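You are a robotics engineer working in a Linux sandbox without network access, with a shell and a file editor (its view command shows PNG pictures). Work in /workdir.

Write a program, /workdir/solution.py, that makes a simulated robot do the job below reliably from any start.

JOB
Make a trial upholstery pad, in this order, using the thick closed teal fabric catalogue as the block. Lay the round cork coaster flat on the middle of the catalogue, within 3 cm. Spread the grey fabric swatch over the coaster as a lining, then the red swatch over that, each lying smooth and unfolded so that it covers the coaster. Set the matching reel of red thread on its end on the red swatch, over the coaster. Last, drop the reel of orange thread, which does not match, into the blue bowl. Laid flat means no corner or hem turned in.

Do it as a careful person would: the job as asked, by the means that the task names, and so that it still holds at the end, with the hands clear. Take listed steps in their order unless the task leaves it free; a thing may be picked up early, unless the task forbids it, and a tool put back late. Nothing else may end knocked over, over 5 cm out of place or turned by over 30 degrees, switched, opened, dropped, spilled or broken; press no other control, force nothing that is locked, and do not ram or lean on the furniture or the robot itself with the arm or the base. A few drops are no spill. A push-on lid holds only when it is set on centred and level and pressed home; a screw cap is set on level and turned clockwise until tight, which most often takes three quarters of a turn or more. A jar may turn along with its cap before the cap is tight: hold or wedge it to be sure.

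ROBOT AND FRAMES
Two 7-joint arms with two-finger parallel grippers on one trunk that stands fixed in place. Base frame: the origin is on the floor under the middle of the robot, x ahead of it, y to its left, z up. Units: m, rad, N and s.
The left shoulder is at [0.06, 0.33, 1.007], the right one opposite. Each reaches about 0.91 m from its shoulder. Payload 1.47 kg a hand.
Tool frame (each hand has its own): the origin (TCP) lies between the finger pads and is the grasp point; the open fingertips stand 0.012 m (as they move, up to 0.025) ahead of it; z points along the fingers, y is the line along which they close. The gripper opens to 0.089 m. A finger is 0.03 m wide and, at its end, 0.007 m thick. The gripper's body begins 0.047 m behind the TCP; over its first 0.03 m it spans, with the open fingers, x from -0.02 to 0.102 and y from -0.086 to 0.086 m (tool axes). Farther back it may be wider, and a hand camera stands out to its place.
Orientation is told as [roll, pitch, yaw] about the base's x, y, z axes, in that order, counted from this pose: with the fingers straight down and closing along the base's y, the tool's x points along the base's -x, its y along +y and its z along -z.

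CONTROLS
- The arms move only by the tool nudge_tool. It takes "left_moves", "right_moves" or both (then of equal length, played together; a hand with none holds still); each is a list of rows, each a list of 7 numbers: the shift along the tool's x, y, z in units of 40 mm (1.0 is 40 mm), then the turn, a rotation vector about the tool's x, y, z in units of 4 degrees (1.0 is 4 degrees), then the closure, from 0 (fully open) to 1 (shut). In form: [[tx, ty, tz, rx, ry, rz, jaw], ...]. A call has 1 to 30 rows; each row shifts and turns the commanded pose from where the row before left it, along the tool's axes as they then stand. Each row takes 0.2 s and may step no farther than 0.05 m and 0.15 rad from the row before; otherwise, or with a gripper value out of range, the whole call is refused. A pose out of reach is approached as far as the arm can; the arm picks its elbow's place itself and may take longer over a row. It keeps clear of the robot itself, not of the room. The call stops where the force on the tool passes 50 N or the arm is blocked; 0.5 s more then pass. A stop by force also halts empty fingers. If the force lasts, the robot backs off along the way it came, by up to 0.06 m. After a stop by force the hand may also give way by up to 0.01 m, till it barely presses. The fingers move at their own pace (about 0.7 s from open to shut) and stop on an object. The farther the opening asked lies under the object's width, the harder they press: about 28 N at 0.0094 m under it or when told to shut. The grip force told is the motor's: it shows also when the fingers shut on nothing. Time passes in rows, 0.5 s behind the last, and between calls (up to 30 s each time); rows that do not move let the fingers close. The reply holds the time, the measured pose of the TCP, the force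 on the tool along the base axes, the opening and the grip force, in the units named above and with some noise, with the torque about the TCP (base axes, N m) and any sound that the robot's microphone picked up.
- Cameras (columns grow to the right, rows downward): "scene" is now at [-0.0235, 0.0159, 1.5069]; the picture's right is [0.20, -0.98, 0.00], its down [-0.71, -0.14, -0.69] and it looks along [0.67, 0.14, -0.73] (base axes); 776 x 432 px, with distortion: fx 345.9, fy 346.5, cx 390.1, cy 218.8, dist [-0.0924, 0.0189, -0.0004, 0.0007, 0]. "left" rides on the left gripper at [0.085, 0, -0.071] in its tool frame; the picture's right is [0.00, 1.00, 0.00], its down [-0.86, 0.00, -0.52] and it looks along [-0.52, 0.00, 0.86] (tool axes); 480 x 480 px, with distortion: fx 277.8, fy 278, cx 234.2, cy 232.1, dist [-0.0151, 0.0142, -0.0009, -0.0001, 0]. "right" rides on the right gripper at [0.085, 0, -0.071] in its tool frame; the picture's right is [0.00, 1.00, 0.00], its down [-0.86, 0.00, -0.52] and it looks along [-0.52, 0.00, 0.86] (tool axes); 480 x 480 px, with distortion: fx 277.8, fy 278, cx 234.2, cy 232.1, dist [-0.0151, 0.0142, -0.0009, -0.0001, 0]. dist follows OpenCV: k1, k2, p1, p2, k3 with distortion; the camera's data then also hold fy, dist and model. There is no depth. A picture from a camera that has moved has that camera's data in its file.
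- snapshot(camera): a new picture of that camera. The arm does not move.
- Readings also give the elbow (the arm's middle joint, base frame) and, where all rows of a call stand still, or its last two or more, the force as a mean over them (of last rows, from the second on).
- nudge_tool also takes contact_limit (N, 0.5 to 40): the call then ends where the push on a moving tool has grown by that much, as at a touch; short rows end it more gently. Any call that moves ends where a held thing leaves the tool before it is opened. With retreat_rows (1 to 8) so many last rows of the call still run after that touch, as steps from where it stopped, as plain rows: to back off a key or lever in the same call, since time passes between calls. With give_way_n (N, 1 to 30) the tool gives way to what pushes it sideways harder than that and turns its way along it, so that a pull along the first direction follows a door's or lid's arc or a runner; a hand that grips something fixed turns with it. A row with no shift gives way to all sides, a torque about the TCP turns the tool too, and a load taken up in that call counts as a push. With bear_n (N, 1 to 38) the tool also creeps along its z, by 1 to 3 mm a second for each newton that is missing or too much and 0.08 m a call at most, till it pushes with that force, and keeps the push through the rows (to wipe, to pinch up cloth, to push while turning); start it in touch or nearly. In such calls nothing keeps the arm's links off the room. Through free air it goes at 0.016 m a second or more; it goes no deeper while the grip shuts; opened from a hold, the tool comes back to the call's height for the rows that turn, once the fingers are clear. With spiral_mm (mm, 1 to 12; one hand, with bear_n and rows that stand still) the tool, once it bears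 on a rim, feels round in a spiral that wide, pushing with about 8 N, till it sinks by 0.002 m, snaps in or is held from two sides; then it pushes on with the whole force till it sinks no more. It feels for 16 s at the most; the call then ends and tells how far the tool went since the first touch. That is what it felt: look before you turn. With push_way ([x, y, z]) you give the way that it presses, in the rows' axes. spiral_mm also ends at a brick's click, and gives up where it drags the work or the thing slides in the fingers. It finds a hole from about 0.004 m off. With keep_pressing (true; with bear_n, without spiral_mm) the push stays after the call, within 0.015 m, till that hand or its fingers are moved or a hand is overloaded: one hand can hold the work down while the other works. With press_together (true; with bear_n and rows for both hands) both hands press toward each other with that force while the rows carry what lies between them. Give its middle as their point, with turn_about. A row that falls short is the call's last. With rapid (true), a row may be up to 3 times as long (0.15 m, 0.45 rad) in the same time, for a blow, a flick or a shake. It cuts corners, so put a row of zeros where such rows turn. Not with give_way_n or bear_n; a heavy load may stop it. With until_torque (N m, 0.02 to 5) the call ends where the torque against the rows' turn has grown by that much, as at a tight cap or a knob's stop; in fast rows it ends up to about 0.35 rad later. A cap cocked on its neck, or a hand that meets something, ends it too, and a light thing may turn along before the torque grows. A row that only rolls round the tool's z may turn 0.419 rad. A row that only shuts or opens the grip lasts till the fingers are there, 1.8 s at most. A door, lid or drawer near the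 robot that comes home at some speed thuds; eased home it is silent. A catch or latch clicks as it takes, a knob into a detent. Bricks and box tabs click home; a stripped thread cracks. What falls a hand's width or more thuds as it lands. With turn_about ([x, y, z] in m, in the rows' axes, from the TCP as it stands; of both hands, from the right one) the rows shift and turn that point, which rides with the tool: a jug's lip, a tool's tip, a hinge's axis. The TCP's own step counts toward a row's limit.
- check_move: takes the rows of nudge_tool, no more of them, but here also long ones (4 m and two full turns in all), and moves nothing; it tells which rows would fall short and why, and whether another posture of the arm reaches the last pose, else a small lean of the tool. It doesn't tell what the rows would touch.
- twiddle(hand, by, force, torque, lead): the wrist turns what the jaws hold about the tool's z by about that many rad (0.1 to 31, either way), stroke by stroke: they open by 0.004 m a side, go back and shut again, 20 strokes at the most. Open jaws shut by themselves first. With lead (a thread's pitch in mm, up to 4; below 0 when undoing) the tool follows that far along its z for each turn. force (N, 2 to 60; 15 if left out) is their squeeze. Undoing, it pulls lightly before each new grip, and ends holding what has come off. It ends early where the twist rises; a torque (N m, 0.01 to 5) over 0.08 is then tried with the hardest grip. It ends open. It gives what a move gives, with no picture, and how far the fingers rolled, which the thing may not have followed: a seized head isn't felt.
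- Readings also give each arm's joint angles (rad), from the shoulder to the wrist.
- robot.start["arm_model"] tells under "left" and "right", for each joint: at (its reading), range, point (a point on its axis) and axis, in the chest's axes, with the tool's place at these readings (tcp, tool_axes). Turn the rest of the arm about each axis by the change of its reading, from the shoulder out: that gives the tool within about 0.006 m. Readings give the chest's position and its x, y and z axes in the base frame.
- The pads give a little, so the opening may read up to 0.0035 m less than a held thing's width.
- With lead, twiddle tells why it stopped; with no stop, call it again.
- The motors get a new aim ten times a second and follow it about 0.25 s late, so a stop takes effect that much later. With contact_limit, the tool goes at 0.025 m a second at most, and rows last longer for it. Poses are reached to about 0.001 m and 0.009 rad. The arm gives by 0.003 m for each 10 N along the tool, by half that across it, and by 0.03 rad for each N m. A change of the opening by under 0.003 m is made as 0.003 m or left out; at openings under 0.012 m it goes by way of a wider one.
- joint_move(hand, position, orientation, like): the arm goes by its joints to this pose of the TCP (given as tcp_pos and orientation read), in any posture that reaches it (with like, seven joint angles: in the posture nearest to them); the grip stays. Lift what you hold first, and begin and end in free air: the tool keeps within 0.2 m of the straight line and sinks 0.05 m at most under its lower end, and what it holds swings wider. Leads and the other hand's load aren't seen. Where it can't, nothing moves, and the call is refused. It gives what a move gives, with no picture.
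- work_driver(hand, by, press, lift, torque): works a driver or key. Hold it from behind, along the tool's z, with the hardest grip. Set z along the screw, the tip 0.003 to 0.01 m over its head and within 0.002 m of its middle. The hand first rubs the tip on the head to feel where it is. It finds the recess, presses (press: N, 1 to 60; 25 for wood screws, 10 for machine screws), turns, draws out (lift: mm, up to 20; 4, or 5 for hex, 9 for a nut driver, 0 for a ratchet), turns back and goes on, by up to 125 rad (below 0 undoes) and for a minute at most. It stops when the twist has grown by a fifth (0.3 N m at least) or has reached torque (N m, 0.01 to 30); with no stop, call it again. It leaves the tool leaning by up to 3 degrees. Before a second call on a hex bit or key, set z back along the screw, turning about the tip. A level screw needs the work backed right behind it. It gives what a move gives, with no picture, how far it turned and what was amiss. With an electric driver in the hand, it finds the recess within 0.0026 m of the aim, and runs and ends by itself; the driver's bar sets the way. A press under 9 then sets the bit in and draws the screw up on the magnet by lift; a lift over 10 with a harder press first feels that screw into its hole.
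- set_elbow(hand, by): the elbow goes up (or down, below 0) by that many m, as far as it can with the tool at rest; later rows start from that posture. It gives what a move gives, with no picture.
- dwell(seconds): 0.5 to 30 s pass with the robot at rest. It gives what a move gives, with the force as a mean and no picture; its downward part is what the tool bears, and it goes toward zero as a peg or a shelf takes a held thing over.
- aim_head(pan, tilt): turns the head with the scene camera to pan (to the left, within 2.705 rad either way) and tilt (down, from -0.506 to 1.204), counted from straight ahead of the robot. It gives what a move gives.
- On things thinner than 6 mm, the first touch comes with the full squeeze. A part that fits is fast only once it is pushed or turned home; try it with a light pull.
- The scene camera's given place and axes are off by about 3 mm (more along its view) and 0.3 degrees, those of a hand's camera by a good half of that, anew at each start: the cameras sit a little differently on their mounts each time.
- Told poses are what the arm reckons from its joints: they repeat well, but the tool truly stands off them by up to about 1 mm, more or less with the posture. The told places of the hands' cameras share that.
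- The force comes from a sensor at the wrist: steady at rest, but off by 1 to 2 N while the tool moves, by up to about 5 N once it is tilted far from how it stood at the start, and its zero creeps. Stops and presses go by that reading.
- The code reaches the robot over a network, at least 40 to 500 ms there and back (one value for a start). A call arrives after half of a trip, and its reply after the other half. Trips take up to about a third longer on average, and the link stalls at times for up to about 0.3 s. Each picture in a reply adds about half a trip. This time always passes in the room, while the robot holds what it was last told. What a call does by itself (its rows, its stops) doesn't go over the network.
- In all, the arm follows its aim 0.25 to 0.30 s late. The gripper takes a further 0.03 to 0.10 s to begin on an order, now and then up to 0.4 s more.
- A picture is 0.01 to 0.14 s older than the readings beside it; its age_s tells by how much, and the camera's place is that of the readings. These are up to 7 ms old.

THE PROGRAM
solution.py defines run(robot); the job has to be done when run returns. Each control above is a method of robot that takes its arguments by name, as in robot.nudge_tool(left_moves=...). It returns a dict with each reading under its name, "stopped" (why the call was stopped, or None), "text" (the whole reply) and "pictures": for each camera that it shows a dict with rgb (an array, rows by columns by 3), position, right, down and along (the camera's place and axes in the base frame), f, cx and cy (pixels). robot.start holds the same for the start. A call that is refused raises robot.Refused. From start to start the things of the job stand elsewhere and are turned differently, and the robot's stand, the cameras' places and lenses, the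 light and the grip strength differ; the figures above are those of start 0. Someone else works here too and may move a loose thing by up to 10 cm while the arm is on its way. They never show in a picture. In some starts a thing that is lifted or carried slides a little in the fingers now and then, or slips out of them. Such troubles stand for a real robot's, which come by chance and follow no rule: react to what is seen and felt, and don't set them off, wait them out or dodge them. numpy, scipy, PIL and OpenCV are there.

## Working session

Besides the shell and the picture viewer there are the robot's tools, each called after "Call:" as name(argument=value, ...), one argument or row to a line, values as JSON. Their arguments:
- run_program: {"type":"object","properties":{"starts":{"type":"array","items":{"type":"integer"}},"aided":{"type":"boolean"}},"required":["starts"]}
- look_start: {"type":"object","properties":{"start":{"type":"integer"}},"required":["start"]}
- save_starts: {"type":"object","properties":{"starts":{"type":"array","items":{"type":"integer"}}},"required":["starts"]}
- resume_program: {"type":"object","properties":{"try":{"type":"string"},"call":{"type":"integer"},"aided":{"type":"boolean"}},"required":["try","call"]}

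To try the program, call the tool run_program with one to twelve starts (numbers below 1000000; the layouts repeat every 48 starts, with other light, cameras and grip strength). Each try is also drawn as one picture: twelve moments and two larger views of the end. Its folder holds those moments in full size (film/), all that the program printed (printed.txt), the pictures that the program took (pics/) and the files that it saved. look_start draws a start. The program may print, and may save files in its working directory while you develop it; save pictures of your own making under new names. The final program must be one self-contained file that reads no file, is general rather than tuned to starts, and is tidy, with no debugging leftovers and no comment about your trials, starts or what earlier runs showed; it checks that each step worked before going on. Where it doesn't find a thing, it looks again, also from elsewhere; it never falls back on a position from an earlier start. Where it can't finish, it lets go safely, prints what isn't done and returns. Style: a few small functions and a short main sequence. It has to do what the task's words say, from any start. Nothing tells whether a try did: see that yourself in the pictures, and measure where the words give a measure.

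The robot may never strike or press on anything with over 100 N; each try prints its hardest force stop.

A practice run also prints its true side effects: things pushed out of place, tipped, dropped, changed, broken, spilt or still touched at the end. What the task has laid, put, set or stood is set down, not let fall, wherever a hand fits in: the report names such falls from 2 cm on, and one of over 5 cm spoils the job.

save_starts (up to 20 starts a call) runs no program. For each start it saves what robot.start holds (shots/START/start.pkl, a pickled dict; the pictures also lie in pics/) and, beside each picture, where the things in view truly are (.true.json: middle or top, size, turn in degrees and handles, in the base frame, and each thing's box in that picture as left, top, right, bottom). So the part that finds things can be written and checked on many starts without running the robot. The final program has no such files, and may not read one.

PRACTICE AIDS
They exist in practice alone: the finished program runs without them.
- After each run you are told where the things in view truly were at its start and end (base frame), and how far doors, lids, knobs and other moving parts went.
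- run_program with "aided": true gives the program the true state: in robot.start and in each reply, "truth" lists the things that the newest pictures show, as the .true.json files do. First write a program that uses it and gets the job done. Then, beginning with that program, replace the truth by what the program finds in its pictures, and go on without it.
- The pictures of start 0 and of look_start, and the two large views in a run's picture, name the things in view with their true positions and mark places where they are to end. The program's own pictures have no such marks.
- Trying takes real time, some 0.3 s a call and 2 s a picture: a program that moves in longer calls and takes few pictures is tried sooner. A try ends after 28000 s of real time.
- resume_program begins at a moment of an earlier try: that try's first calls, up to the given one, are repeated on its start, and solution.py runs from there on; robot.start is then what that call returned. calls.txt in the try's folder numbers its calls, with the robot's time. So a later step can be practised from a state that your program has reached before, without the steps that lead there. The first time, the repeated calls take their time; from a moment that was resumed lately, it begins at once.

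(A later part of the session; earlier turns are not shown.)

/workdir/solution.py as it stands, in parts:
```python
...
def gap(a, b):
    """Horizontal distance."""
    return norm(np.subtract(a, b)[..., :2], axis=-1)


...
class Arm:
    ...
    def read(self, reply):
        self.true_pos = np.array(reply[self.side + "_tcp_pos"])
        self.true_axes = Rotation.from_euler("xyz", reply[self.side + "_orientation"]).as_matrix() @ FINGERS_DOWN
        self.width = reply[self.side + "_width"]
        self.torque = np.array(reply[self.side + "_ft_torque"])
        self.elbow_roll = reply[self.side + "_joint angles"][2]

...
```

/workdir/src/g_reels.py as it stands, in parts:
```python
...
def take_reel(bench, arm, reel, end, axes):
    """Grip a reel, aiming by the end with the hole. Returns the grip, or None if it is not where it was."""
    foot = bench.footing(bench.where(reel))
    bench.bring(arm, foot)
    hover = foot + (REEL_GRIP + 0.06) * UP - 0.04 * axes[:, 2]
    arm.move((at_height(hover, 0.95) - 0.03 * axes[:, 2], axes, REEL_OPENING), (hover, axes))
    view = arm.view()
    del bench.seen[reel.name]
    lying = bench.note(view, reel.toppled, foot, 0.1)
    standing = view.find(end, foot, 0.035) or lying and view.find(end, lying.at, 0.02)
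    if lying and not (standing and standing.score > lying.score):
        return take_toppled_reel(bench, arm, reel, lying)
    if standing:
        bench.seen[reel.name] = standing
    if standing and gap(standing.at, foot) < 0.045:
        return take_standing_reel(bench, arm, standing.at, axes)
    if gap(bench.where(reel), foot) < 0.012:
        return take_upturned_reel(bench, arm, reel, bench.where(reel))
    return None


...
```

```bash
cd /workdir && python3 - <<'E'
f='src/g_reels.py'; s=open(f).read()
a='''    if standing:
        bench.seen[reel.name] = standing
        return True
'''
assert s.count(a)==1
open(f,'w').write(s.replace(a,'''    if standing and gap(standing.at, goal) < 0.015:
        bench.seen[reel.name] = standing
        return True
'''))
E
./build.sh final && rm -rf /tmp/src_v13 && cp -r src /tmp/src_v13 && diff /tmp/solution_v12.py solution.py; awk 'length>120' solution.py; python3 -m pyflakes solution.py 2>&1 | head; md5sum solution.py
```

```text
460a461,465
>     def inland(self, point):
>         """How far a point lies behind the table's near edge, once that is known."""
>         edge = self.seen.get(TABLE_CORNER.name)
>         return (point - edge.at) @ heading(edge.turn) if edge else np.inf
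> 
490c495,496
<         if found and 0.2 < gap(found.at, self.nearest_arm(found.at).shoulder) < (0.86 if reel else 0.95):
---
>         in_reach = found and 0.2 < gap(found.at, self.nearest_arm(found.at).shoulder) < (0.86 if reel else 0.95)
>         if in_reach and self.inland(found.at) > -0.03:
785c791,792
<         return bench.merit(pinch.arm, poses, PINCH_OPENING, [CATALOGUE]) - brushing
---
>         near_the_edge = max(0.12 - bench.inland(pinch_spot(pinch, DRAPE[0][0])), 0)
>         return bench.merit(pinch.arm, poses, PINCH_OPENING, [CATALOGUE]) - brushing - 0.4 * near_the_edge
965a973,977
> def into_back_row(bench, points):
>     """How far points reach into the swatches' row, where tall things stand."""
>     return ((points - bench.first_seen[RED.name].at) @ heading(bench.ahead)).max() + 0.1
> 
> 
967,969c979,980
<     """The merit of a pose at a reel; the hand should keep away from the tall things in the swatches' row."""
<     hand = pos + outline_of_hand(opening) @ axes.T
<     beyond = ((hand - bench.first_seen[RED.name].at) @ heading(bench.ahead)).max() + 0.1
---
>     """The merit of a pose at a reel, with the hand best kept out of the back row."""
>     beyond = into_back_row(bench, pos + outline_of_hand(opening) @ axes.T)
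1093a1105,1120
> def lowest_way(bench, arm, reel, foot, end, heights):
>     """Poses to over end, each at the lowest of the heights that keeps the hand and the reel clear of things."""
>     def lowest(pos, axes):
>         rim = axes @ foot + REEL_H / 2 * np.array([heading(angle) for angle in QUARTERS])
>         outline = np.vstack([outline_of_hand(arm.width) @ axes.T, rim])
>         return next((z for z in heights if bench.clearance(at_height(pos, z) + outline, [reel]) > 0.015), heights[-1])
> 
>     way = [(arm.pos, arm.axes)]
>     for _, (pos, axes, _) in arm.rows(arm.sweep(way[0], end), 0.014):
>         height = max(lowest(*way[-1]), lowest(pos, axes))
>         if height != way[-1][0][2]:
>             way.append((at_height(way[-1][0], height), way[-1][1]))
>         way.append((at_height(pos, height), axes))
>     return way[1:]
> 
> 
1095c1122
<     """Bring the reel's foot to just above the goal, over the things on the way."""
---
>     """Bring the reel's foot to just above the goal, close over the table where there is room."""
1102,1108c1129,1133
<     outline = np.vstack([outline_of_hand(arm.width), foot])
<     for height in max(end[2], arm.pos[2]) + np.arange(0.018, 0.15, 0.02):
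<         way = arm.sweep((at_height(arm.pos, height), arm.axes), (at_height(end, height), axes))
<         points = [pos + outline @ turned.T for _, (pos, turned, _) in arm.rows(way, 0.04) if pos[2] > height - 1e-6]
<         if bench.clearance(np.vstack(points), [reel]) > 0.015:
<             break
<     arm.move(*way, (end + 0.018 * UP, axes), step=0.015)
---
>     high = max(end[2], arm.pos[2])
>     heights = np.array([arm.pos[2], min(arm.pos[2] + 0.036, high), *(high + np.arange(0, 0.13, 0.02))]) + 0.018
>     if not grip.top[2] or into_back_row(bench, grip.foot) > 0.02:
>         heights = heights[2:]
>     arm.move(*lowest_way(bench, arm, reel, foot, (end, axes), heights), (end + 0.018 * UP, axes), step=0.015)
1116c1141
<     if standing:
---
>     if standing and gap(standing.at, goal) < 0.015:
python3.13: No module named pyflakes
603505424d381aa5aec88fcb7fc49e75  solution.py
```

Call:
run_program(
  starts=[324,325,326,327,328,329,330,331,332,333,334,335],
  aided=false,
)

```text
start 324: the program ran to its end; ended at 352 s after 189 calls; force stops 0; side effects: none; picture: runs/098_start324/film.png
truly, at the start (base frame, m): coaster middle [0.457, 0.42, 0.753], turned 0.0 degrees; fabric catalogue middle [0.467, 0.145, 0.764], turned 102.0 degrees; fabric swatch middle [0.746, 0.139, 0.751], its own corners [[0.679, 0.203, 0.751], [0.683, 0.074, 0.751], [0.812, 0.076, 0.751], [0.808, 0.205, 0.751]], 100% lying open; coaster top [0.457, 0.42, 0.756], turned 0.0 degrees; fabric swatch middle [0.746, -0.021, 0.751], its own corners [[0.684, 0.047, 0.752], [0.678, -0.082, 0.751], [0.807, -0.089, 0.751], [0.813, 0.04, 0.751]], 100% lying open; thread spool middle [0.624, -0.071, 0.771], turned 162.0 degrees; thread spool middle [0.574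, -0.127, 0.771], turned -162.0 degrees; slop bowl middle [0.513, -0.284, 0.793], turned -114.0 degrees; fabric catalogue cover middle [0.464, 0.144, 0.776], turned to -0.0 degrees (shut 0.0, open 178.0)
truly, at the end (base frame, m): fabric catalogue middle [0.467, 0.145, 0.764], turned 102.0 degrees; fabric swatch middle [0.457, 0.141, 0.783], its own corners [[0.384, 0.196, 0.779], [0.404, 0.07, 0.779], [0.527, 0.085, 0.779], [0.51, 0.212, 0.779]], 100% lying open; coaster top [0.466, 0.145, 0.784], turned 26.0 degrees; fabric swatch middle [0.462, 0.144, 0.785], its own corners [[0.433, 0.059, 0.779], [0.547, 0.117, 0.779], [0.489, 0.231, 0.779], [0.377, 0.167, 0.779]], 100% lying open; thread spool middle [0.467, 0.144, 0.808], turned -156.0 degrees; thread spool middle [0.514, -0.284, 0.777], turned 175.0 degrees; slop bowl middle [0.513, -0.284, 0.793], turned -114.0 degrees
truly, parts that move: fabric catalogue cover turns from 0 (shut) to 178 (open) degrees: -0 at the start, -0 to -0 on the way, -0 at the end; sewing drawer slides from 0 (shut) to 320 (open) mm: 0 at the start, 0 to 0 on the way, 0 at the end; sticky lint roll turns from 0 (shut) to 360 (open) degrees: -0 at the start, -0 to -0 on the way, -0 at the end; dial turns from 0 (shut) to 355 (open) degrees: 0 at the start, 0 to 0 on the way, 0 at the end; linen drawer slides from 0 (shut) to 320 (open) mm: 0 at the start, 0 to 0 on the way, 0 at the end

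start 325: the program ran to its end; ended at 354 s after 171 calls; force stops 0; side effects: none; picture: runs/098_start325/film.png
truly, at the start (base frame, m): coaster middle [0.626, 0.381, 0.753], turned 128.0 degrees; fabric catalogue middle [0.562, 0.063, 0.764], turned 74.0 degrees; fabric swatch middle [0.796, 0.089, 0.751], its own corners [[0.729, 0.153, 0.751], [0.733, 0.024, 0.751], [0.862, 0.026, 0.751], [0.858, 0.155, 0.751]], 100% lying open; coaster top [0.626, 0.381, 0.756], turned 128.0 degrees; fabric swatch middle [0.796, -0.071, 0.751], its own corners [[0.734, -0.002, 0.752], [0.728, -0.132, 0.751], [0.857, -0.139, 0.751], [0.863, -0.009, 0.751]], 100% lying open; thread spool middle [0.702, -0.259, 0.771], turned 39.0 degrees; thread spool middle [0.453, -0.156, 0.771], turned 18.0 degrees; slop bowl middle [0.599, -0.47, 0.793], turned -110.0 degrees; fabric catalogue cover middle [0.559, 0.064, 0.776], turned to -0.0 degrees (shut 0.0, open 178.0); spare sofa leg middle [0.8, -0.26, 0.879], turned -86.0 degrees
truly, at the end (base frame, m): fabric catalogue middle [0.562, 0.063, 0.764], turned 74.0 degrees; fabric swatch middle [0.56, 0.061, 0.783], its own corners [[0.51, 0.139, 0.779], [0.485, 0.012, 0.779], [0.607, -0.016, 0.779], [0.636, 0.11, 0.779]], 100% lying open; coaster top [0.563, 0.062, 0.784], turned 151.0 degrees; fabric swatch middle [0.562, 0.068, 0.785], its own corners [[0.483, 0.023, 0.781], [0.607, -0.011, 0.781], [0.641, 0.113, 0.78], [0.516, 0.143, 0.78]], 100% lying open; thread spool middle [0.564, 0.064, 0.808], turned 83.0 degrees; thread spool middle [0.601, -0.468, 0.777], turned -25.0 degrees; slop bowl middle [0.599, -0.47, 0.793], turned -110.0 degrees
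truly, parts that move: fabric catalogue cover turns from 0 (shut) to 178 (open) degrees: -0 at the start, -0 to -0 on the way, -0 at the end; sewing drawer slides from 0 (shut) to 320 (open) mm: 0 at the start, 0 to 0 on the way, 0 at the end; sticky lint roll turns from 0 (shut) to 360 (open) degrees: -0 at the start, -0 to -0 on the way, -0 at the end; dial turns from 0 (shut) to 355 (open) degrees: 0 at the start, 0 to 0 on the way, 0 at the end; linen drawer slides from 0 (shut) to 320 (open) mm: 0 at the start, 0 to 0 on the way, 0 at the end

start 326: the program ran to its end; ended at 274 s after 148 calls; force stops 0; side effects: none; picture: runs/098_start326/film.png
truly, at the start (base frame, m): coaster middle [0.549, 0.273, 0.753], turned -179.0 degrees; fabric catalogue middle [0.611, -0.1, 0.764], turned -102.0 degrees; fabric swatch middle [0.796, 0.089, 0.751], its own corners [[0.729, 0.153, 0.751], [0.733, 0.024, 0.751], [0.862, 0.026, 0.751], [0.858, 0.155, 0.751]], 100% lying open; coaster top [0.549, 0.273, 0.756], turned -179.0 degrees; fabric swatch middle [0.796, -0.071, 0.751], its own corners [[0.734, -0.003, 0.752], [0.728, -0.132, 0.751], [0.857, -0.139, 0.751], [0.863, -0.01, 0.751]], 100% lying open; thread spool middle [0.455, -0.384, 0.771], turned -57.0 degrees; thread spool middle [0.504, -0.294, 0.771], turned 36.0 degrees; slop bowl middle [0.566, -0.558, 0.793], turned 100.0 degrees
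truly, at the end (base frame, m): fabric catalogue middle [0.611, -0.1, 0.764], turned -102.0 degrees; fabric swatch middle [0.608, -0.108, 0.783], its own corners [[0.556, -0.033, 0.779], [0.535, -0.16, 0.779], [0.658, -0.184, 0.779], [0.682, -0.057, 0.779]], 100% lying open; coaster top [0.61, -0.104, 0.784], turned -155.0 degrees; fabric swatch middle [0.607, -0.101, 0.785], its own corners [[0.564, -0.022, 0.78], [0.528, -0.146, 0.78], [0.652, -0.18, 0.781], [0.682, -0.054, 0.78]], 100% lying open; thread spool middle [0.607, -0.1, 0.808], turned -11.0 degrees; thread spool middle [0.569, -0.553, 0.777], turned 1.0 degrees; slop bowl middle [0.566, -0.558, 0.793], turned 100.0 degrees
truly, parts that move: fabric catalogue cover turns from 0 (shut) to 178 (open) degrees: -0 at the start, -0 to -0 on the way, -0 at the end; sewing drawer slides from 0 (shut) to 320 (open) mm: 0 at the start, 0 to 0 on the way, 0 at the end; sticky lint roll turns from 0 (shut) to 360 (open) degrees: -0 at the start, -0 to -0 on the way, -0 at the end; dial turns from 0 (shut) to 355 (open) degrees: 0 at the start, 0 to 0 on the way, 0 at the end; linen drawer slides from 0 (shut) to 320 (open) mm: 0 at the start, 0 to 0 on the way, 0 at the end; iron heat dial turns from 0 (shut) to 270 (open) degrees: 0 at the start, 0 to 0 on the way, 0 at the end

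start 327: the program ran to its end; ended at 375 s after 184 calls; force stops 0; side effects: none; picture: runs/098_start327/film.png
truly, at the start (base frame, m): coaster middle [0.645, 0.312, 0.753], turned -142.0 degrees; fabric catalogue middle [0.529, 0.064, 0.764], turned 105.0 degrees; fabric swatch middle [0.796, 0.089, 0.751], its own corners [[0.729, 0.153, 0.751], [0.733, 0.024, 0.751], [0.862, 0.026, 0.751], [0.858, 0.155, 0.751]], 100% lying open; coaster top [0.645, 0.312, 0.756], turned -142.0 degrees; fabric swatch middle [0.796, -0.071, 0.751], its own corners [[0.734, -0.002, 0.752], [0.728, -0.132, 0.751], [0.857, -0.139, 0.751], [0.863, -0.009, 0.751]], 100% lying open; thread spool middle [0.475, -0.202, 0.771], turned -33.0 degrees; thread spool middle [0.742, -0.161, 0.771], turned 15.0 degrees; slop bowl middle [0.509, -0.41, 0.793], turned 116.0 degrees; fabric catalogue cover middle [0.526, 0.063, 0.776], turned to -0.0 degrees (shut 0.0, open 178.0)
truly, at the end (base frame, m): fabric catalogue middle [0.529, 0.064, 0.764], turned 105.0 degrees; fabric swatch middle [0.525, 0.059, 0.783], its own corners [[0.567, 0.141, 0.779], [0.445, 0.1, 0.779], [0.482, -0.02, 0.779], [0.605, 0.019, 0.779]], 100% lying open; coaster top [0.531, 0.063, 0.784], turned -118.0 degrees; fabric swatch middle [0.526, 0.068, 0.785], its own corners [[0.445, 0.108, 0.78], [0.487, -0.014, 0.781], [0.608, 0.031, 0.781], [0.56, 0.15, 0.779]], 100% lying open; thread spool middle [0.529, 0.065, 0.808], turned -5.0 degrees; thread spool middle [0.511, -0.405, 0.777], turned 2.0 degrees; slop bowl middle [0.509, -0.41, 0.793], turned 116.0 degrees
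truly, parts that move: fabric catalogue cover turns from 0 (shut) to 178 (open) degrees: -0 at the start, -0 to -0 on the way, -0 at the end; sewing drawer slides from 0 (shut) to 320 (open) mm: 0 at the start, 0 to 0 on the way, 0 at the end; sticky lint roll turns from 0 (shut) to 360 (open) degrees: -0 at the start, -0 to -0 on the way, -0 at the end; dial turns from 0 (shut) to 355 (open) degrees: 0 at the start, 0 to 0 on the way, 0 at the end; linen drawer slides from 0 (shut) to 320 (open) mm: 0 at the start, 0 to 0 on the way, 0 at the end

start 328: the program ran to its end; ended at 341 s after 163 calls; force stops 0; side effects: none; picture: runs/098_start328/film.png
truly, at the start (base frame, m): coaster middle [0.584, 0.34, 0.753], turned 86.0 degrees; fabric catalogue middle [0.565, 0.04, 0.764], turned 94.0 degrees; fabric swatch middle [0.846, 0.139, 0.751], its own corners [[0.779, 0.203, 0.751], [0.783, 0.074, 0.751], [0.912, 0.076, 0.751], [0.908, 0.205, 0.751]], 100% lying open; coaster top [0.584, 0.34, 0.756], turned 86.0 degrees; fabric swatch middle [0.846, -0.021, 0.751], its own corners [[0.784, 0.047, 0.752], [0.778, -0.082, 0.751], [0.907, -0.089, 0.751], [0.913, 0.04, 0.751]], 100% lying open; thread spool middle [0.556, -0.334, 0.771], turned 6.0 degrees; thread spool middle [0.507, -0.202, 0.771], turned -49.0 degrees; slop bowl middle [0.6, -0.526, 0.793], turned -93.0 degrees; fabric catalogue cover middle [0.561, 0.04, 0.776], turned to -0.0 degrees (shut 0.0, open 178.0)
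truly, at the end (base frame, m): fabric catalogue middle [0.565, 0.04, 0.764], turned 94.0 degrees; fabric swatch middle [0.564, 0.03, 0.783], its own corners [[0.615, 0.106, 0.779], [0.489, 0.079, 0.779], [0.512, -0.043, 0.779], [0.64, -0.02, 0.779]], 100% lying open; coaster top [0.566, 0.036, 0.784], turned 102.0 degrees; fabric swatch middle [0.562, 0.033, 0.785], its own corners [[0.485, 0.083, 0.781], [0.514, -0.042, 0.781], [0.635, -0.019, 0.781], [0.612, 0.108, 0.78]], 100% lying open; thread spool middle [0.566, 0.038, 0.808], turned 43.0 degrees; thread spool middle [0.601, -0.529, 0.777], turned -82.0 degrees; slop bowl middle [0.6, -0.526, 0.793], turned -93.0 degrees
truly, parts that move: fabric catalogue cover turns from 0 (shut) to 178 (open) degrees: -0 at the start, -0 to -0 on the way, -0 at the end; sewing drawer slides from 0 (shut) to 320 (open) mm: 0 at the start, 0 to 0 on the way, 0 at the end; sticky lint roll turns from 0 (shut) to 360 (open) degrees: -0 at the start, -0 to -0 on the way, -0 at the end; dial turns from 0 (shut) to 355 (open) degrees: 0 at the start, 0 to 0 on the way, 0 at the end; linen drawer slides from 0 (shut) to 320 (open) mm: 0 at the start, 0 to 0 on the way, 0 at the end; iron heat dial turns from 0 (shut) to 270 (open) degrees: 0 at the start, 0 to 0 on the way, 0 at the end

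start 329: the program ran to its end; ended at 319 s after 169 calls; force stops 0; side effects: none; picture: runs/098_start329/film.png
truly, at the start (base frame, m): coaster middle [0.566, 0.283, 0.753], turned 98.0 degrees; fabric catalogue middle [0.544, -0.049, 0.764], turned 95.0 degrees; fabric swatch middle [0.746, 0.039, 0.751], its own corners [[0.679, 0.103, 0.751], [0.683, -0.026, 0.751], [0.812, -0.024, 0.751], [0.808, 0.105, 0.751]], 100% lying open; coaster top [0.566, 0.283, 0.756], turned 98.0 degrees; fabric swatch middle [0.746, -0.121, 0.751], its own corners [[0.684, -0.052, 0.752], [0.678, -0.182, 0.751], [0.807, -0.189, 0.751], [0.813, -0.059, 0.751]], 100% lying open; thread spool middle [0.423, -0.465, 0.771], turned 27.0 degrees; thread spool middle [0.542, -0.268, 0.771], turned -109.0 degrees; slop bowl middle [0.557, -0.474, 0.793], turned 86.0 degrees; fabric catalogue cover middle [0.541, -0.049, 0.776], turned to -0.0 degrees (shut 0.0, open 178.0)
truly, at the end (base frame, m): fabric catalogue middle [0.544, -0.049, 0.764], turned 95.0 degrees; fabric swatch middle [0.545, -0.05, 0.783], its own corners [[0.472, 0.006, 0.779], [0.491, -0.122, 0.779], [0.616, -0.106, 0.779], [0.6, 0.022, 0.779]], 100% lying open; coaster top [0.547, -0.051, 0.784], turned 116.0 degrees; fabric swatch middle [0.545, -0.043, 0.785], its own corners [[0.477, 0.018, 0.78], [0.486, -0.111, 0.78], [0.614, -0.102, 0.781], [0.603, 0.027, 0.78]], 100% lying open; thread spool middle [0.546, -0.045, 0.808], turned 48.0 degrees; thread spool middle [0.56, -0.471, 0.777], turned -133.0 degrees; slop bowl middle [0.557, -0.474, 0.793], turned 86.0 degrees
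truly, parts that move: fabric catalogue cover turns from 0 (shut) to 178 (open) degrees: -0 at the start, -0 to -0 on the way, -0 at the end; sewing drawer slides from 0 (shut) to 320 (open) mm: 0 at the start, 0 to 0 on the way, 0 at the end; sticky lint roll turns from 0 (shut) to 360 (open) degrees: -0 at the start, -0 to -0 on the way, -0 at the end; dial turns from 0 (shut) to 355 (open) degrees: 0 at the start, 0 to 0 on the way, 0 at the end; linen drawer slides from 0 (shut) to 320 (open) mm: 0 at the start, 0 to 0 on the way, 0 at the end

start 330: the program ran to its end; ended at 314 s after 157 calls; force stops 0; side effects: none; picture: runs/098_start330/film.png
truly, at the start (base frame, m): coaster middle [0.588, 0.15, 0.753], turned 100.0 degrees; fabric catalogue middle [0.668, -0.096, 0.764], turned 100.0 degrees; fabric swatch middle [0.846, 0.089, 0.751], its own corners [[0.779, 0.153, 0.751], [0.783, 0.024, 0.751], [0.912, 0.026, 0.751], [0.908, 0.155, 0.751]], 100% lying open; coaster top [0.588, 0.15, 0.756], turned 100.0 degrees; fabric swatch middle [0.846, -0.071, 0.751], its own corners [[0.784, -0.003, 0.752], [0.778, -0.132, 0.751], [0.907, -0.139, 0.751], [0.913, -0.01, 0.751]], 100% lying open; thread spool middle [0.507, -0.142, 0.771], turned -145.0 degrees; thread spool middle [0.59, -0.3, 0.771], turned 14.0 degrees; slop bowl middle [0.618, -0.493, 0.793], turned -122.0 degrees; fabric catalogue cover middle [0.665, -0.096, 0.776], turned to -0.0 degrees (shut 0.0, open 178.0)
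truly, at the end (base frame, m): coaster middle [0.669, -0.094, 0.781], turned 126.0 degrees; fabric catalogue middle [0.668, -0.096, 0.764], turned 100.0 degrees; fabric swatch middle [0.668, -0.092, 0.783], its own corners [[0.584, -0.053, 0.779], [0.63, -0.174, 0.779], [0.749, -0.132, 0.779], [0.706, -0.011, 0.779]], 100% lying open; coaster top [0.669, -0.094, 0.784], turned 126.0 degrees; fabric swatch middle [0.669, -0.096, 0.785], its own corners [[0.583, -0.065, 0.781], [0.642, -0.18, 0.78], [0.752, -0.13, 0.78], [0.7, -0.011, 0.781]], 100% lying open; thread spool middle [0.669, -0.092, 0.808], turned -147.0 degrees; thread spool middle [0.619, -0.495, 0.777], turned -10.0 degrees; slop bowl middle [0.618, -0.493, 0.793], turned -122.0 degrees
truly, parts that move: fabric catalogue cover turns from 0 (shut) to 178 (open) degrees: -0 at the start, -0 to -0 on the way, -0 at the end; sewing drawer slides from 0 (shut) to 320 (open) mm: 0 at the start, 0 to 0 on the way, 0 at the end; sticky lint roll turns from 0 (shut) to 360 (open) degrees: -0 at the start, -0 to -0 on the way, -0 at the end; dial turns from 0 (shut) to 355 (open) degrees: 0 at the start, 0 to 0 on the way, 0 at the end; linen drawer slides from 0 (shut) to 320 (open) mm: 0 at the start, 0 to 0 on the way, 0 at the end

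start 331: the program ran to its end; ended at 342 s after 168 calls; force stops 0; side effects: none; picture: runs/098_start331/film.png
truly, at the start (base frame, m): coaster middle [0.593, 0.403, 0.753], turned -115.0 degrees; fabric catalogue middle [0.475, 0.008, 0.764], turned 88.0 degrees; fabric swatch middle [0.746, 0.089, 0.751], its own corners [[0.679, 0.153, 0.751], [0.683, 0.024, 0.751], [0.812, 0.026, 0.751], [0.808, 0.155, 0.751]], 100% lying open; coaster top [0.593, 0.403, 0.756], turned -115.0 degrees; fabric swatch middle [0.746, -0.071, 0.751], its own corners [[0.684, -0.003, 0.752], [0.678, -0.132, 0.751], [0.807, -0.139, 0.751], [0.813, -0.01, 0.751]], 100% lying open; thread spool middle [0.54, -0.273, 0.771], turned 9.0 degrees; thread spool middle [0.45, -0.333, 0.771], turned 21.0 degrees; slop bowl middle [0.535, -0.466, 0.793], turned -145.0 degrees; fabric catalogue cover middle [0.471, 0.008, 0.776], turned to -0.0 degrees (shut 0.0, open 178.0)
truly, at the end (base frame, m): fabric catalogue middle [0.475, 0.008, 0.764], turned 88.0 degrees; fabric swatch middle [0.47, 0.007, 0.783], its own corners [[0.532, 0.075, 0.779], [0.403, 0.066, 0.779], [0.408, -0.058, 0.779], [0.538, -0.053, 0.779]], 100% lying open; coaster top [0.475, 0.008, 0.784], turned -94.0 degrees; fabric swatch middle [0.47, 0.011, 0.785], its own corners [[0.407, -0.055, 0.781], [0.536, -0.051, 0.781], [0.531, 0.078, 0.781], [0.402, 0.068, 0.781]], 100% lying open; thread spool middle [0.473, 0.012, 0.808], turned 56.0 degrees; thread spool middle [0.535, -0.464, 0.777], turned -25.0 degrees; slop bowl middle [0.535, -0.466, 0.793], turned -145.0 degrees
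truly, parts that move: fabric catalogue cover turns from 0 (shut) to 178 (open) degrees: -0 at the start, -0 to -0 on the way, -0 at the end; sewing drawer slides from 0 (shut) to 320 (open) mm: 0 at the start, 0 to 0 on the way, 0 at the end; sticky lint roll turns from 0 (shut) to 360 (open) degrees: -0 at the start, -0 to -0 on the way, -0 at the end; dial turns from 0 (shut) to 355 (open) degrees: 0 at the start, 0 to 0 on the way, 0 at the end; linen drawer slides from 0 (shut) to 320 (open) mm: 0 at the start, 0 to 0 on the way, 0 at the end

start 332: the program ran to its end; ended at 327 s after 174 calls; force stops 0; side effects: none; picture: runs/098_start332/film.png
truly, at the start (base frame, m): coaster middle [0.707, 0.373, 0.753], turned -4.0 degrees; fabric catalogue middle [0.611, 0.087, 0.764], turned 149.0 degrees; fabric swatch middle [0.846, 0.139, 0.751], its own corners [[0.779, 0.203, 0.751], [0.783, 0.074, 0.751], [0.912, 0.076, 0.751], [0.908, 0.205, 0.751]], 100% lying open; coaster top [0.707, 0.373, 0.756], turned -4.0 degrees; fabric swatch middle [0.846, -0.021, 0.751], its own corners [[0.784, 0.047, 0.752], [0.778, -0.082, 0.751], [0.907, -0.089, 0.751], [0.913, 0.04, 0.751]], 100% lying open; thread spool middle [0.645, -0.167, 0.771], turned -38.0 degrees; thread spool middle [0.749, -0.25, 0.771], turned -86.0 degrees; slop bowl middle [0.559, -0.508, 0.793], turned -123.0 degrees; fabric catalogue cover middle [0.609, 0.084, 0.776], turned to -0.0 degrees (shut 0.0, open 178.0)
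truly, at the end (base frame, m): fabric catalogue middle [0.611, 0.087, 0.764], turned 149.0 degrees; fabric swatch middle [0.623, 0.079, 0.783], its own corners [[0.588, 0.165, 0.779], [0.54, 0.045, 0.779], [0.653, -0.005, 0.779], [0.706, 0.113, 0.779]], 100% lying open; coaster top [0.614, 0.077, 0.784], turned 21.0 degrees; fabric swatch middle [0.622, 0.078, 0.786], its own corners [[0.534, 0.053, 0.781], [0.648, -0.006, 0.78], [0.708, 0.1, 0.78], [0.597, 0.165, 0.78]], 100% lying open; thread spool middle [0.611, 0.079, 0.808], turned -17.0 degrees; thread spool middle [0.558, -0.509, 0.777], turned -104.0 degrees; slop bowl middle [0.559, -0.508, 0.793], turned -123.0 degrees
truly, parts that move: fabric catalogue cover turns from 0 (shut) to 178 (open) degrees: -0 at the start, -0 to -0 on the way, -0 at the end; sewing drawer slides from 0 (shut) to 320 (open) mm: 0 at the start, 0 to 0 on the way, 0 at the end; sticky lint roll turns from 0 (shut) to 360 (open) degrees: -0 at the start, -0 to -0 on the way, -0 at the end; dial turns from 0 (shut) to 355 (open) degrees: 0 at the start, 0 to 0 on the way, 0 at the end; linen drawer slides from 0 (shut) to 320 (open) mm: 0 at the start, 0 to 0 on the way, 0 at the end

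start 333: the program ran to its end; ended at 304 s after 161 calls; force stops 0; side effects: none; picture: runs/098_start333/film.png
truly, at the start (base frame, m): coaster middle [0.536, 0.292, 0.753], turned -14.0 degrees; fabric catalogue middle [0.526, -0.057, 0.764], turned -31.0 degrees; fabric swatch middle [0.746, 0.039, 0.751], its own corners [[0.679, 0.103, 0.751], [0.683, -0.026, 0.751], [0.812, -0.024, 0.751], [0.808, 0.105, 0.751]], 100% lying open; coaster top [0.536, 0.292, 0.756], turned -14.0 degrees; fabric swatch middle [0.746, -0.121, 0.751], its own corners [[0.684, -0.052, 0.752], [0.678, -0.182, 0.751], [0.807, -0.189, 0.751], [0.813, -0.059, 0.751]], 100% lying open; thread spool middle [0.525, -0.237, 0.771], turned -43.0 degrees; thread spool middle [0.415, -0.315, 0.771], turned -160.0 degrees; slop bowl middle [0.481, -0.65, 0.793], turned 23.0 degrees; fabric catalogue cover middle [0.528, -0.054, 0.776], turned to -0.0 degrees (shut 0.0, open 178.0)
truly, at the end (base frame, m): fabric catalogue middle [0.526, -0.057, 0.764], turned -31.0 degrees; fabric swatch middle [0.527, -0.068, 0.783], its own corners [[0.487, 0.014, 0.779], [0.447, -0.109, 0.779], [0.565, -0.15, 0.779], [0.608, -0.028, 0.779]], 100% lying open; coaster top [0.53, -0.064, 0.784], turned 8.0 degrees; fabric swatch middle [0.53, -0.064, 0.785], its own corners [[0.446, -0.098, 0.781], [0.565, -0.147, 0.781], [0.614, -0.028, 0.78], [0.493, 0.017, 0.78]], 100% lying open; thread spool middle [0.527, -0.061, 0.808], turned -24.0 degrees; thread spool middle [0.48, -0.649, 0.777], turned -139.0 degrees; slop bowl middle [0.481, -0.65, 0.793], turned 23.0 degrees
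truly, parts that move: fabric catalogue cover turns from 0 (shut) to 178 (open) degrees: -0 at the start, -0 to -0 on the way, -0 at the end; sewing drawer slides from 0 (shut) to 320 (open) mm: 0 at the start, 0 to 0 on the way, 0 at the end; sticky lint roll turns from 0 (shut) to 360 (open) degrees: -0 at the start, -0 to -0 on the way, -0 at the end; dial turns from 0 (shut) to 355 (open) degrees: 0 at the start, 0 to 0 on the way, 0 at the end; linen drawer slides from 0 (shut) to 320 (open) mm: 0 at the start, 0 to 0 on the way, 0 at the end; iron heat dial turns from 0 (shut) to 270 (open) degrees: 0 at the start, 0 to 0 on the way, 0 at the end

start 334: the program ran to its end; ended at 312 s after 161 calls; force stops 0; side effects: none; picture: runs/098_start334/film.png
truly, at the start (base frame, m): coaster middle [0.646, 0.266, 0.753], turned -22.0 degrees; fabric catalogue middle [0.537, -0.013, 0.764], turned -64.0 degrees; fabric swatch middle [0.796, 0.039, 0.751], its own corners [[0.729, 0.103, 0.751], [0.733, -0.026, 0.751], [0.862, -0.024, 0.751], [0.858, 0.105, 0.751]], 100% lying open; coaster top [0.646, 0.266, 0.756], turned -22.0 degrees; fabric swatch middle [0.796, -0.121, 0.751], its own corners [[0.734, -0.052, 0.752], [0.728, -0.182, 0.751], [0.857, -0.189, 0.751], [0.863, -0.059, 0.751]], 100% lying open; thread spool middle [0.456, -0.237, 0.771], turned -36.0 degrees; thread spool middle [0.697, -0.103, 0.771], turned -146.0 degrees; slop bowl middle [0.558, -0.522, 0.793], turned -120.0 degrees; fabric catalogue cover middle [0.54, -0.011, 0.776], turned to -0.0 degrees (shut 0.0, open 178.0)
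truly, at the end (base frame, m): fabric catalogue middle [0.537, -0.013, 0.764], turned -65.0 degrees; fabric swatch middle [0.538, -0.009, 0.783], its own corners [[0.457, 0.033, 0.779], [0.497, -0.09, 0.779], [0.62, -0.05, 0.779], [0.576, 0.072, 0.779]], 100% lying open; coaster top [0.539, -0.015, 0.784], turned -1.0 degrees; fabric swatch middle [0.536, -0.002, 0.785], its own corners [[0.453, 0.036, 0.781], [0.5, -0.084, 0.781], [0.62, -0.038, 0.78], [0.569, 0.081, 0.779]], 100% lying open; thread spool middle [0.54, -0.01, 0.808], turned -12.0 degrees; thread spool middle [0.56, -0.523, 0.777], turned -176.0 degrees; slop bowl middle [0.558, -0.522, 0.793], turned -120.0 degrees
truly, parts that move: fabric catalogue cover turns from 0 (shut) to 178 (open) degrees: -0 at the start, -0 to -0 on the way, -0 at the end; sewing drawer slides from 0 (shut) to 320 (open) mm: 0 at the start, 0 to 0 on the way, 0 at the end; sticky lint roll turns from 0 (shut) to 360 (open) degrees: -0 at the start, -0 to -0 on the way, -0 at the end; dial turns from 0 (shut) to 355 (open) degrees: 0 at the start, 0 to 0 on the way, 0 at the end; linen drawer slides from 0 (shut) to 320 (open) mm: 0 at the start, 0 to 0 on the way, 0 at the end

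start 335: the program ran to its end; ended at 293 s after 158 calls; force stops 0; side effects: none; picture: runs/098_start335/film.png
truly, at the start (base frame, m): coaster middle [0.487, 0.447, 0.753], turned 94.0 degrees; fabric catalogue middle [0.538, 0.092, 0.764], turned 8.0 degrees; fabric swatch middle [0.746, 0.089, 0.751], its own corners [[0.679, 0.153, 0.751], [0.683, 0.024, 0.751], [0.812, 0.026, 0.751], [0.808, 0.155, 0.751]], 100% lying open; coaster top [0.487, 0.447, 0.756], turned 94.0 degrees; fabric swatch middle [0.746, -0.071, 0.751], its own corners [[0.684, -0.002, 0.752], [0.678, -0.132, 0.751], [0.807, -0.139, 0.751], [0.813, -0.009, 0.751]], 100% lying open; thread spool middle [0.428, -0.16, 0.771], turned 99.0 degrees; thread spool middle [0.622, -0.316, 0.771], turned 77.0 degrees; slop bowl middle [0.472, -0.329, 0.793], turned 45.0 degrees; fabric catalogue cover middle [0.538, 0.095, 0.776], turned to -0.0 degrees (shut 0.0, open 178.0); spare sofa leg middle [0.75, -0.26, 0.879], turned -86.0 degrees; spare corner block middle [0.75, -0.26, 0.769], turned -86.0 degrees
truly, at the end (base frame, m): fabric catalogue middle [0.538, 0.092, 0.764], turned 8.0 degrees; fabric swatch middle [0.542, 0.084, 0.783], its own corners [[0.463, 0.13, 0.779], [0.497, 0.006, 0.779], [0.619, 0.036, 0.779], [0.588, 0.161, 0.779]], 100% lying open; coaster top [0.544, 0.086, 0.784], turned 116.0 degrees; fabric swatch middle [0.543, 0.093, 0.785], its own corners [[0.473, 0.15, 0.779], [0.488, 0.022, 0.78], [0.615, 0.038, 0.781], [0.595, 0.165, 0.779]], 100% lying open; thread spool middle [0.543, 0.089, 0.808], turned 129.0 degrees; thread spool middle [0.474, -0.331, 0.777], turned -10.0 degrees; slop bowl middle [0.472, -0.329, 0.793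], turned 45.0 degrees
truly, parts that move: fabric catalogue cover turns from 0 (shut) to 178 (open) degrees: -0 at the start, -0 to -0 on the way, -0 at the end; sewing drawer slides from 0 (shut) to 320 (open) mm: 0 at the start, 0 to 0 on the way, 0 at the end; sticky lint roll turns from 0 (shut) to 360 (open) degrees: -0 at the start, -0 to -0 on the way, -0 at the end; dial turns from 0 (shut) to 355 (open) degrees: 0 at the start, 0 to 0 on the way, 0 at the end
```

```bash
cd /workdir && cat runs/098_*/printed.txt; python3 tools/pads.py 098
```

```text
(no output)
```

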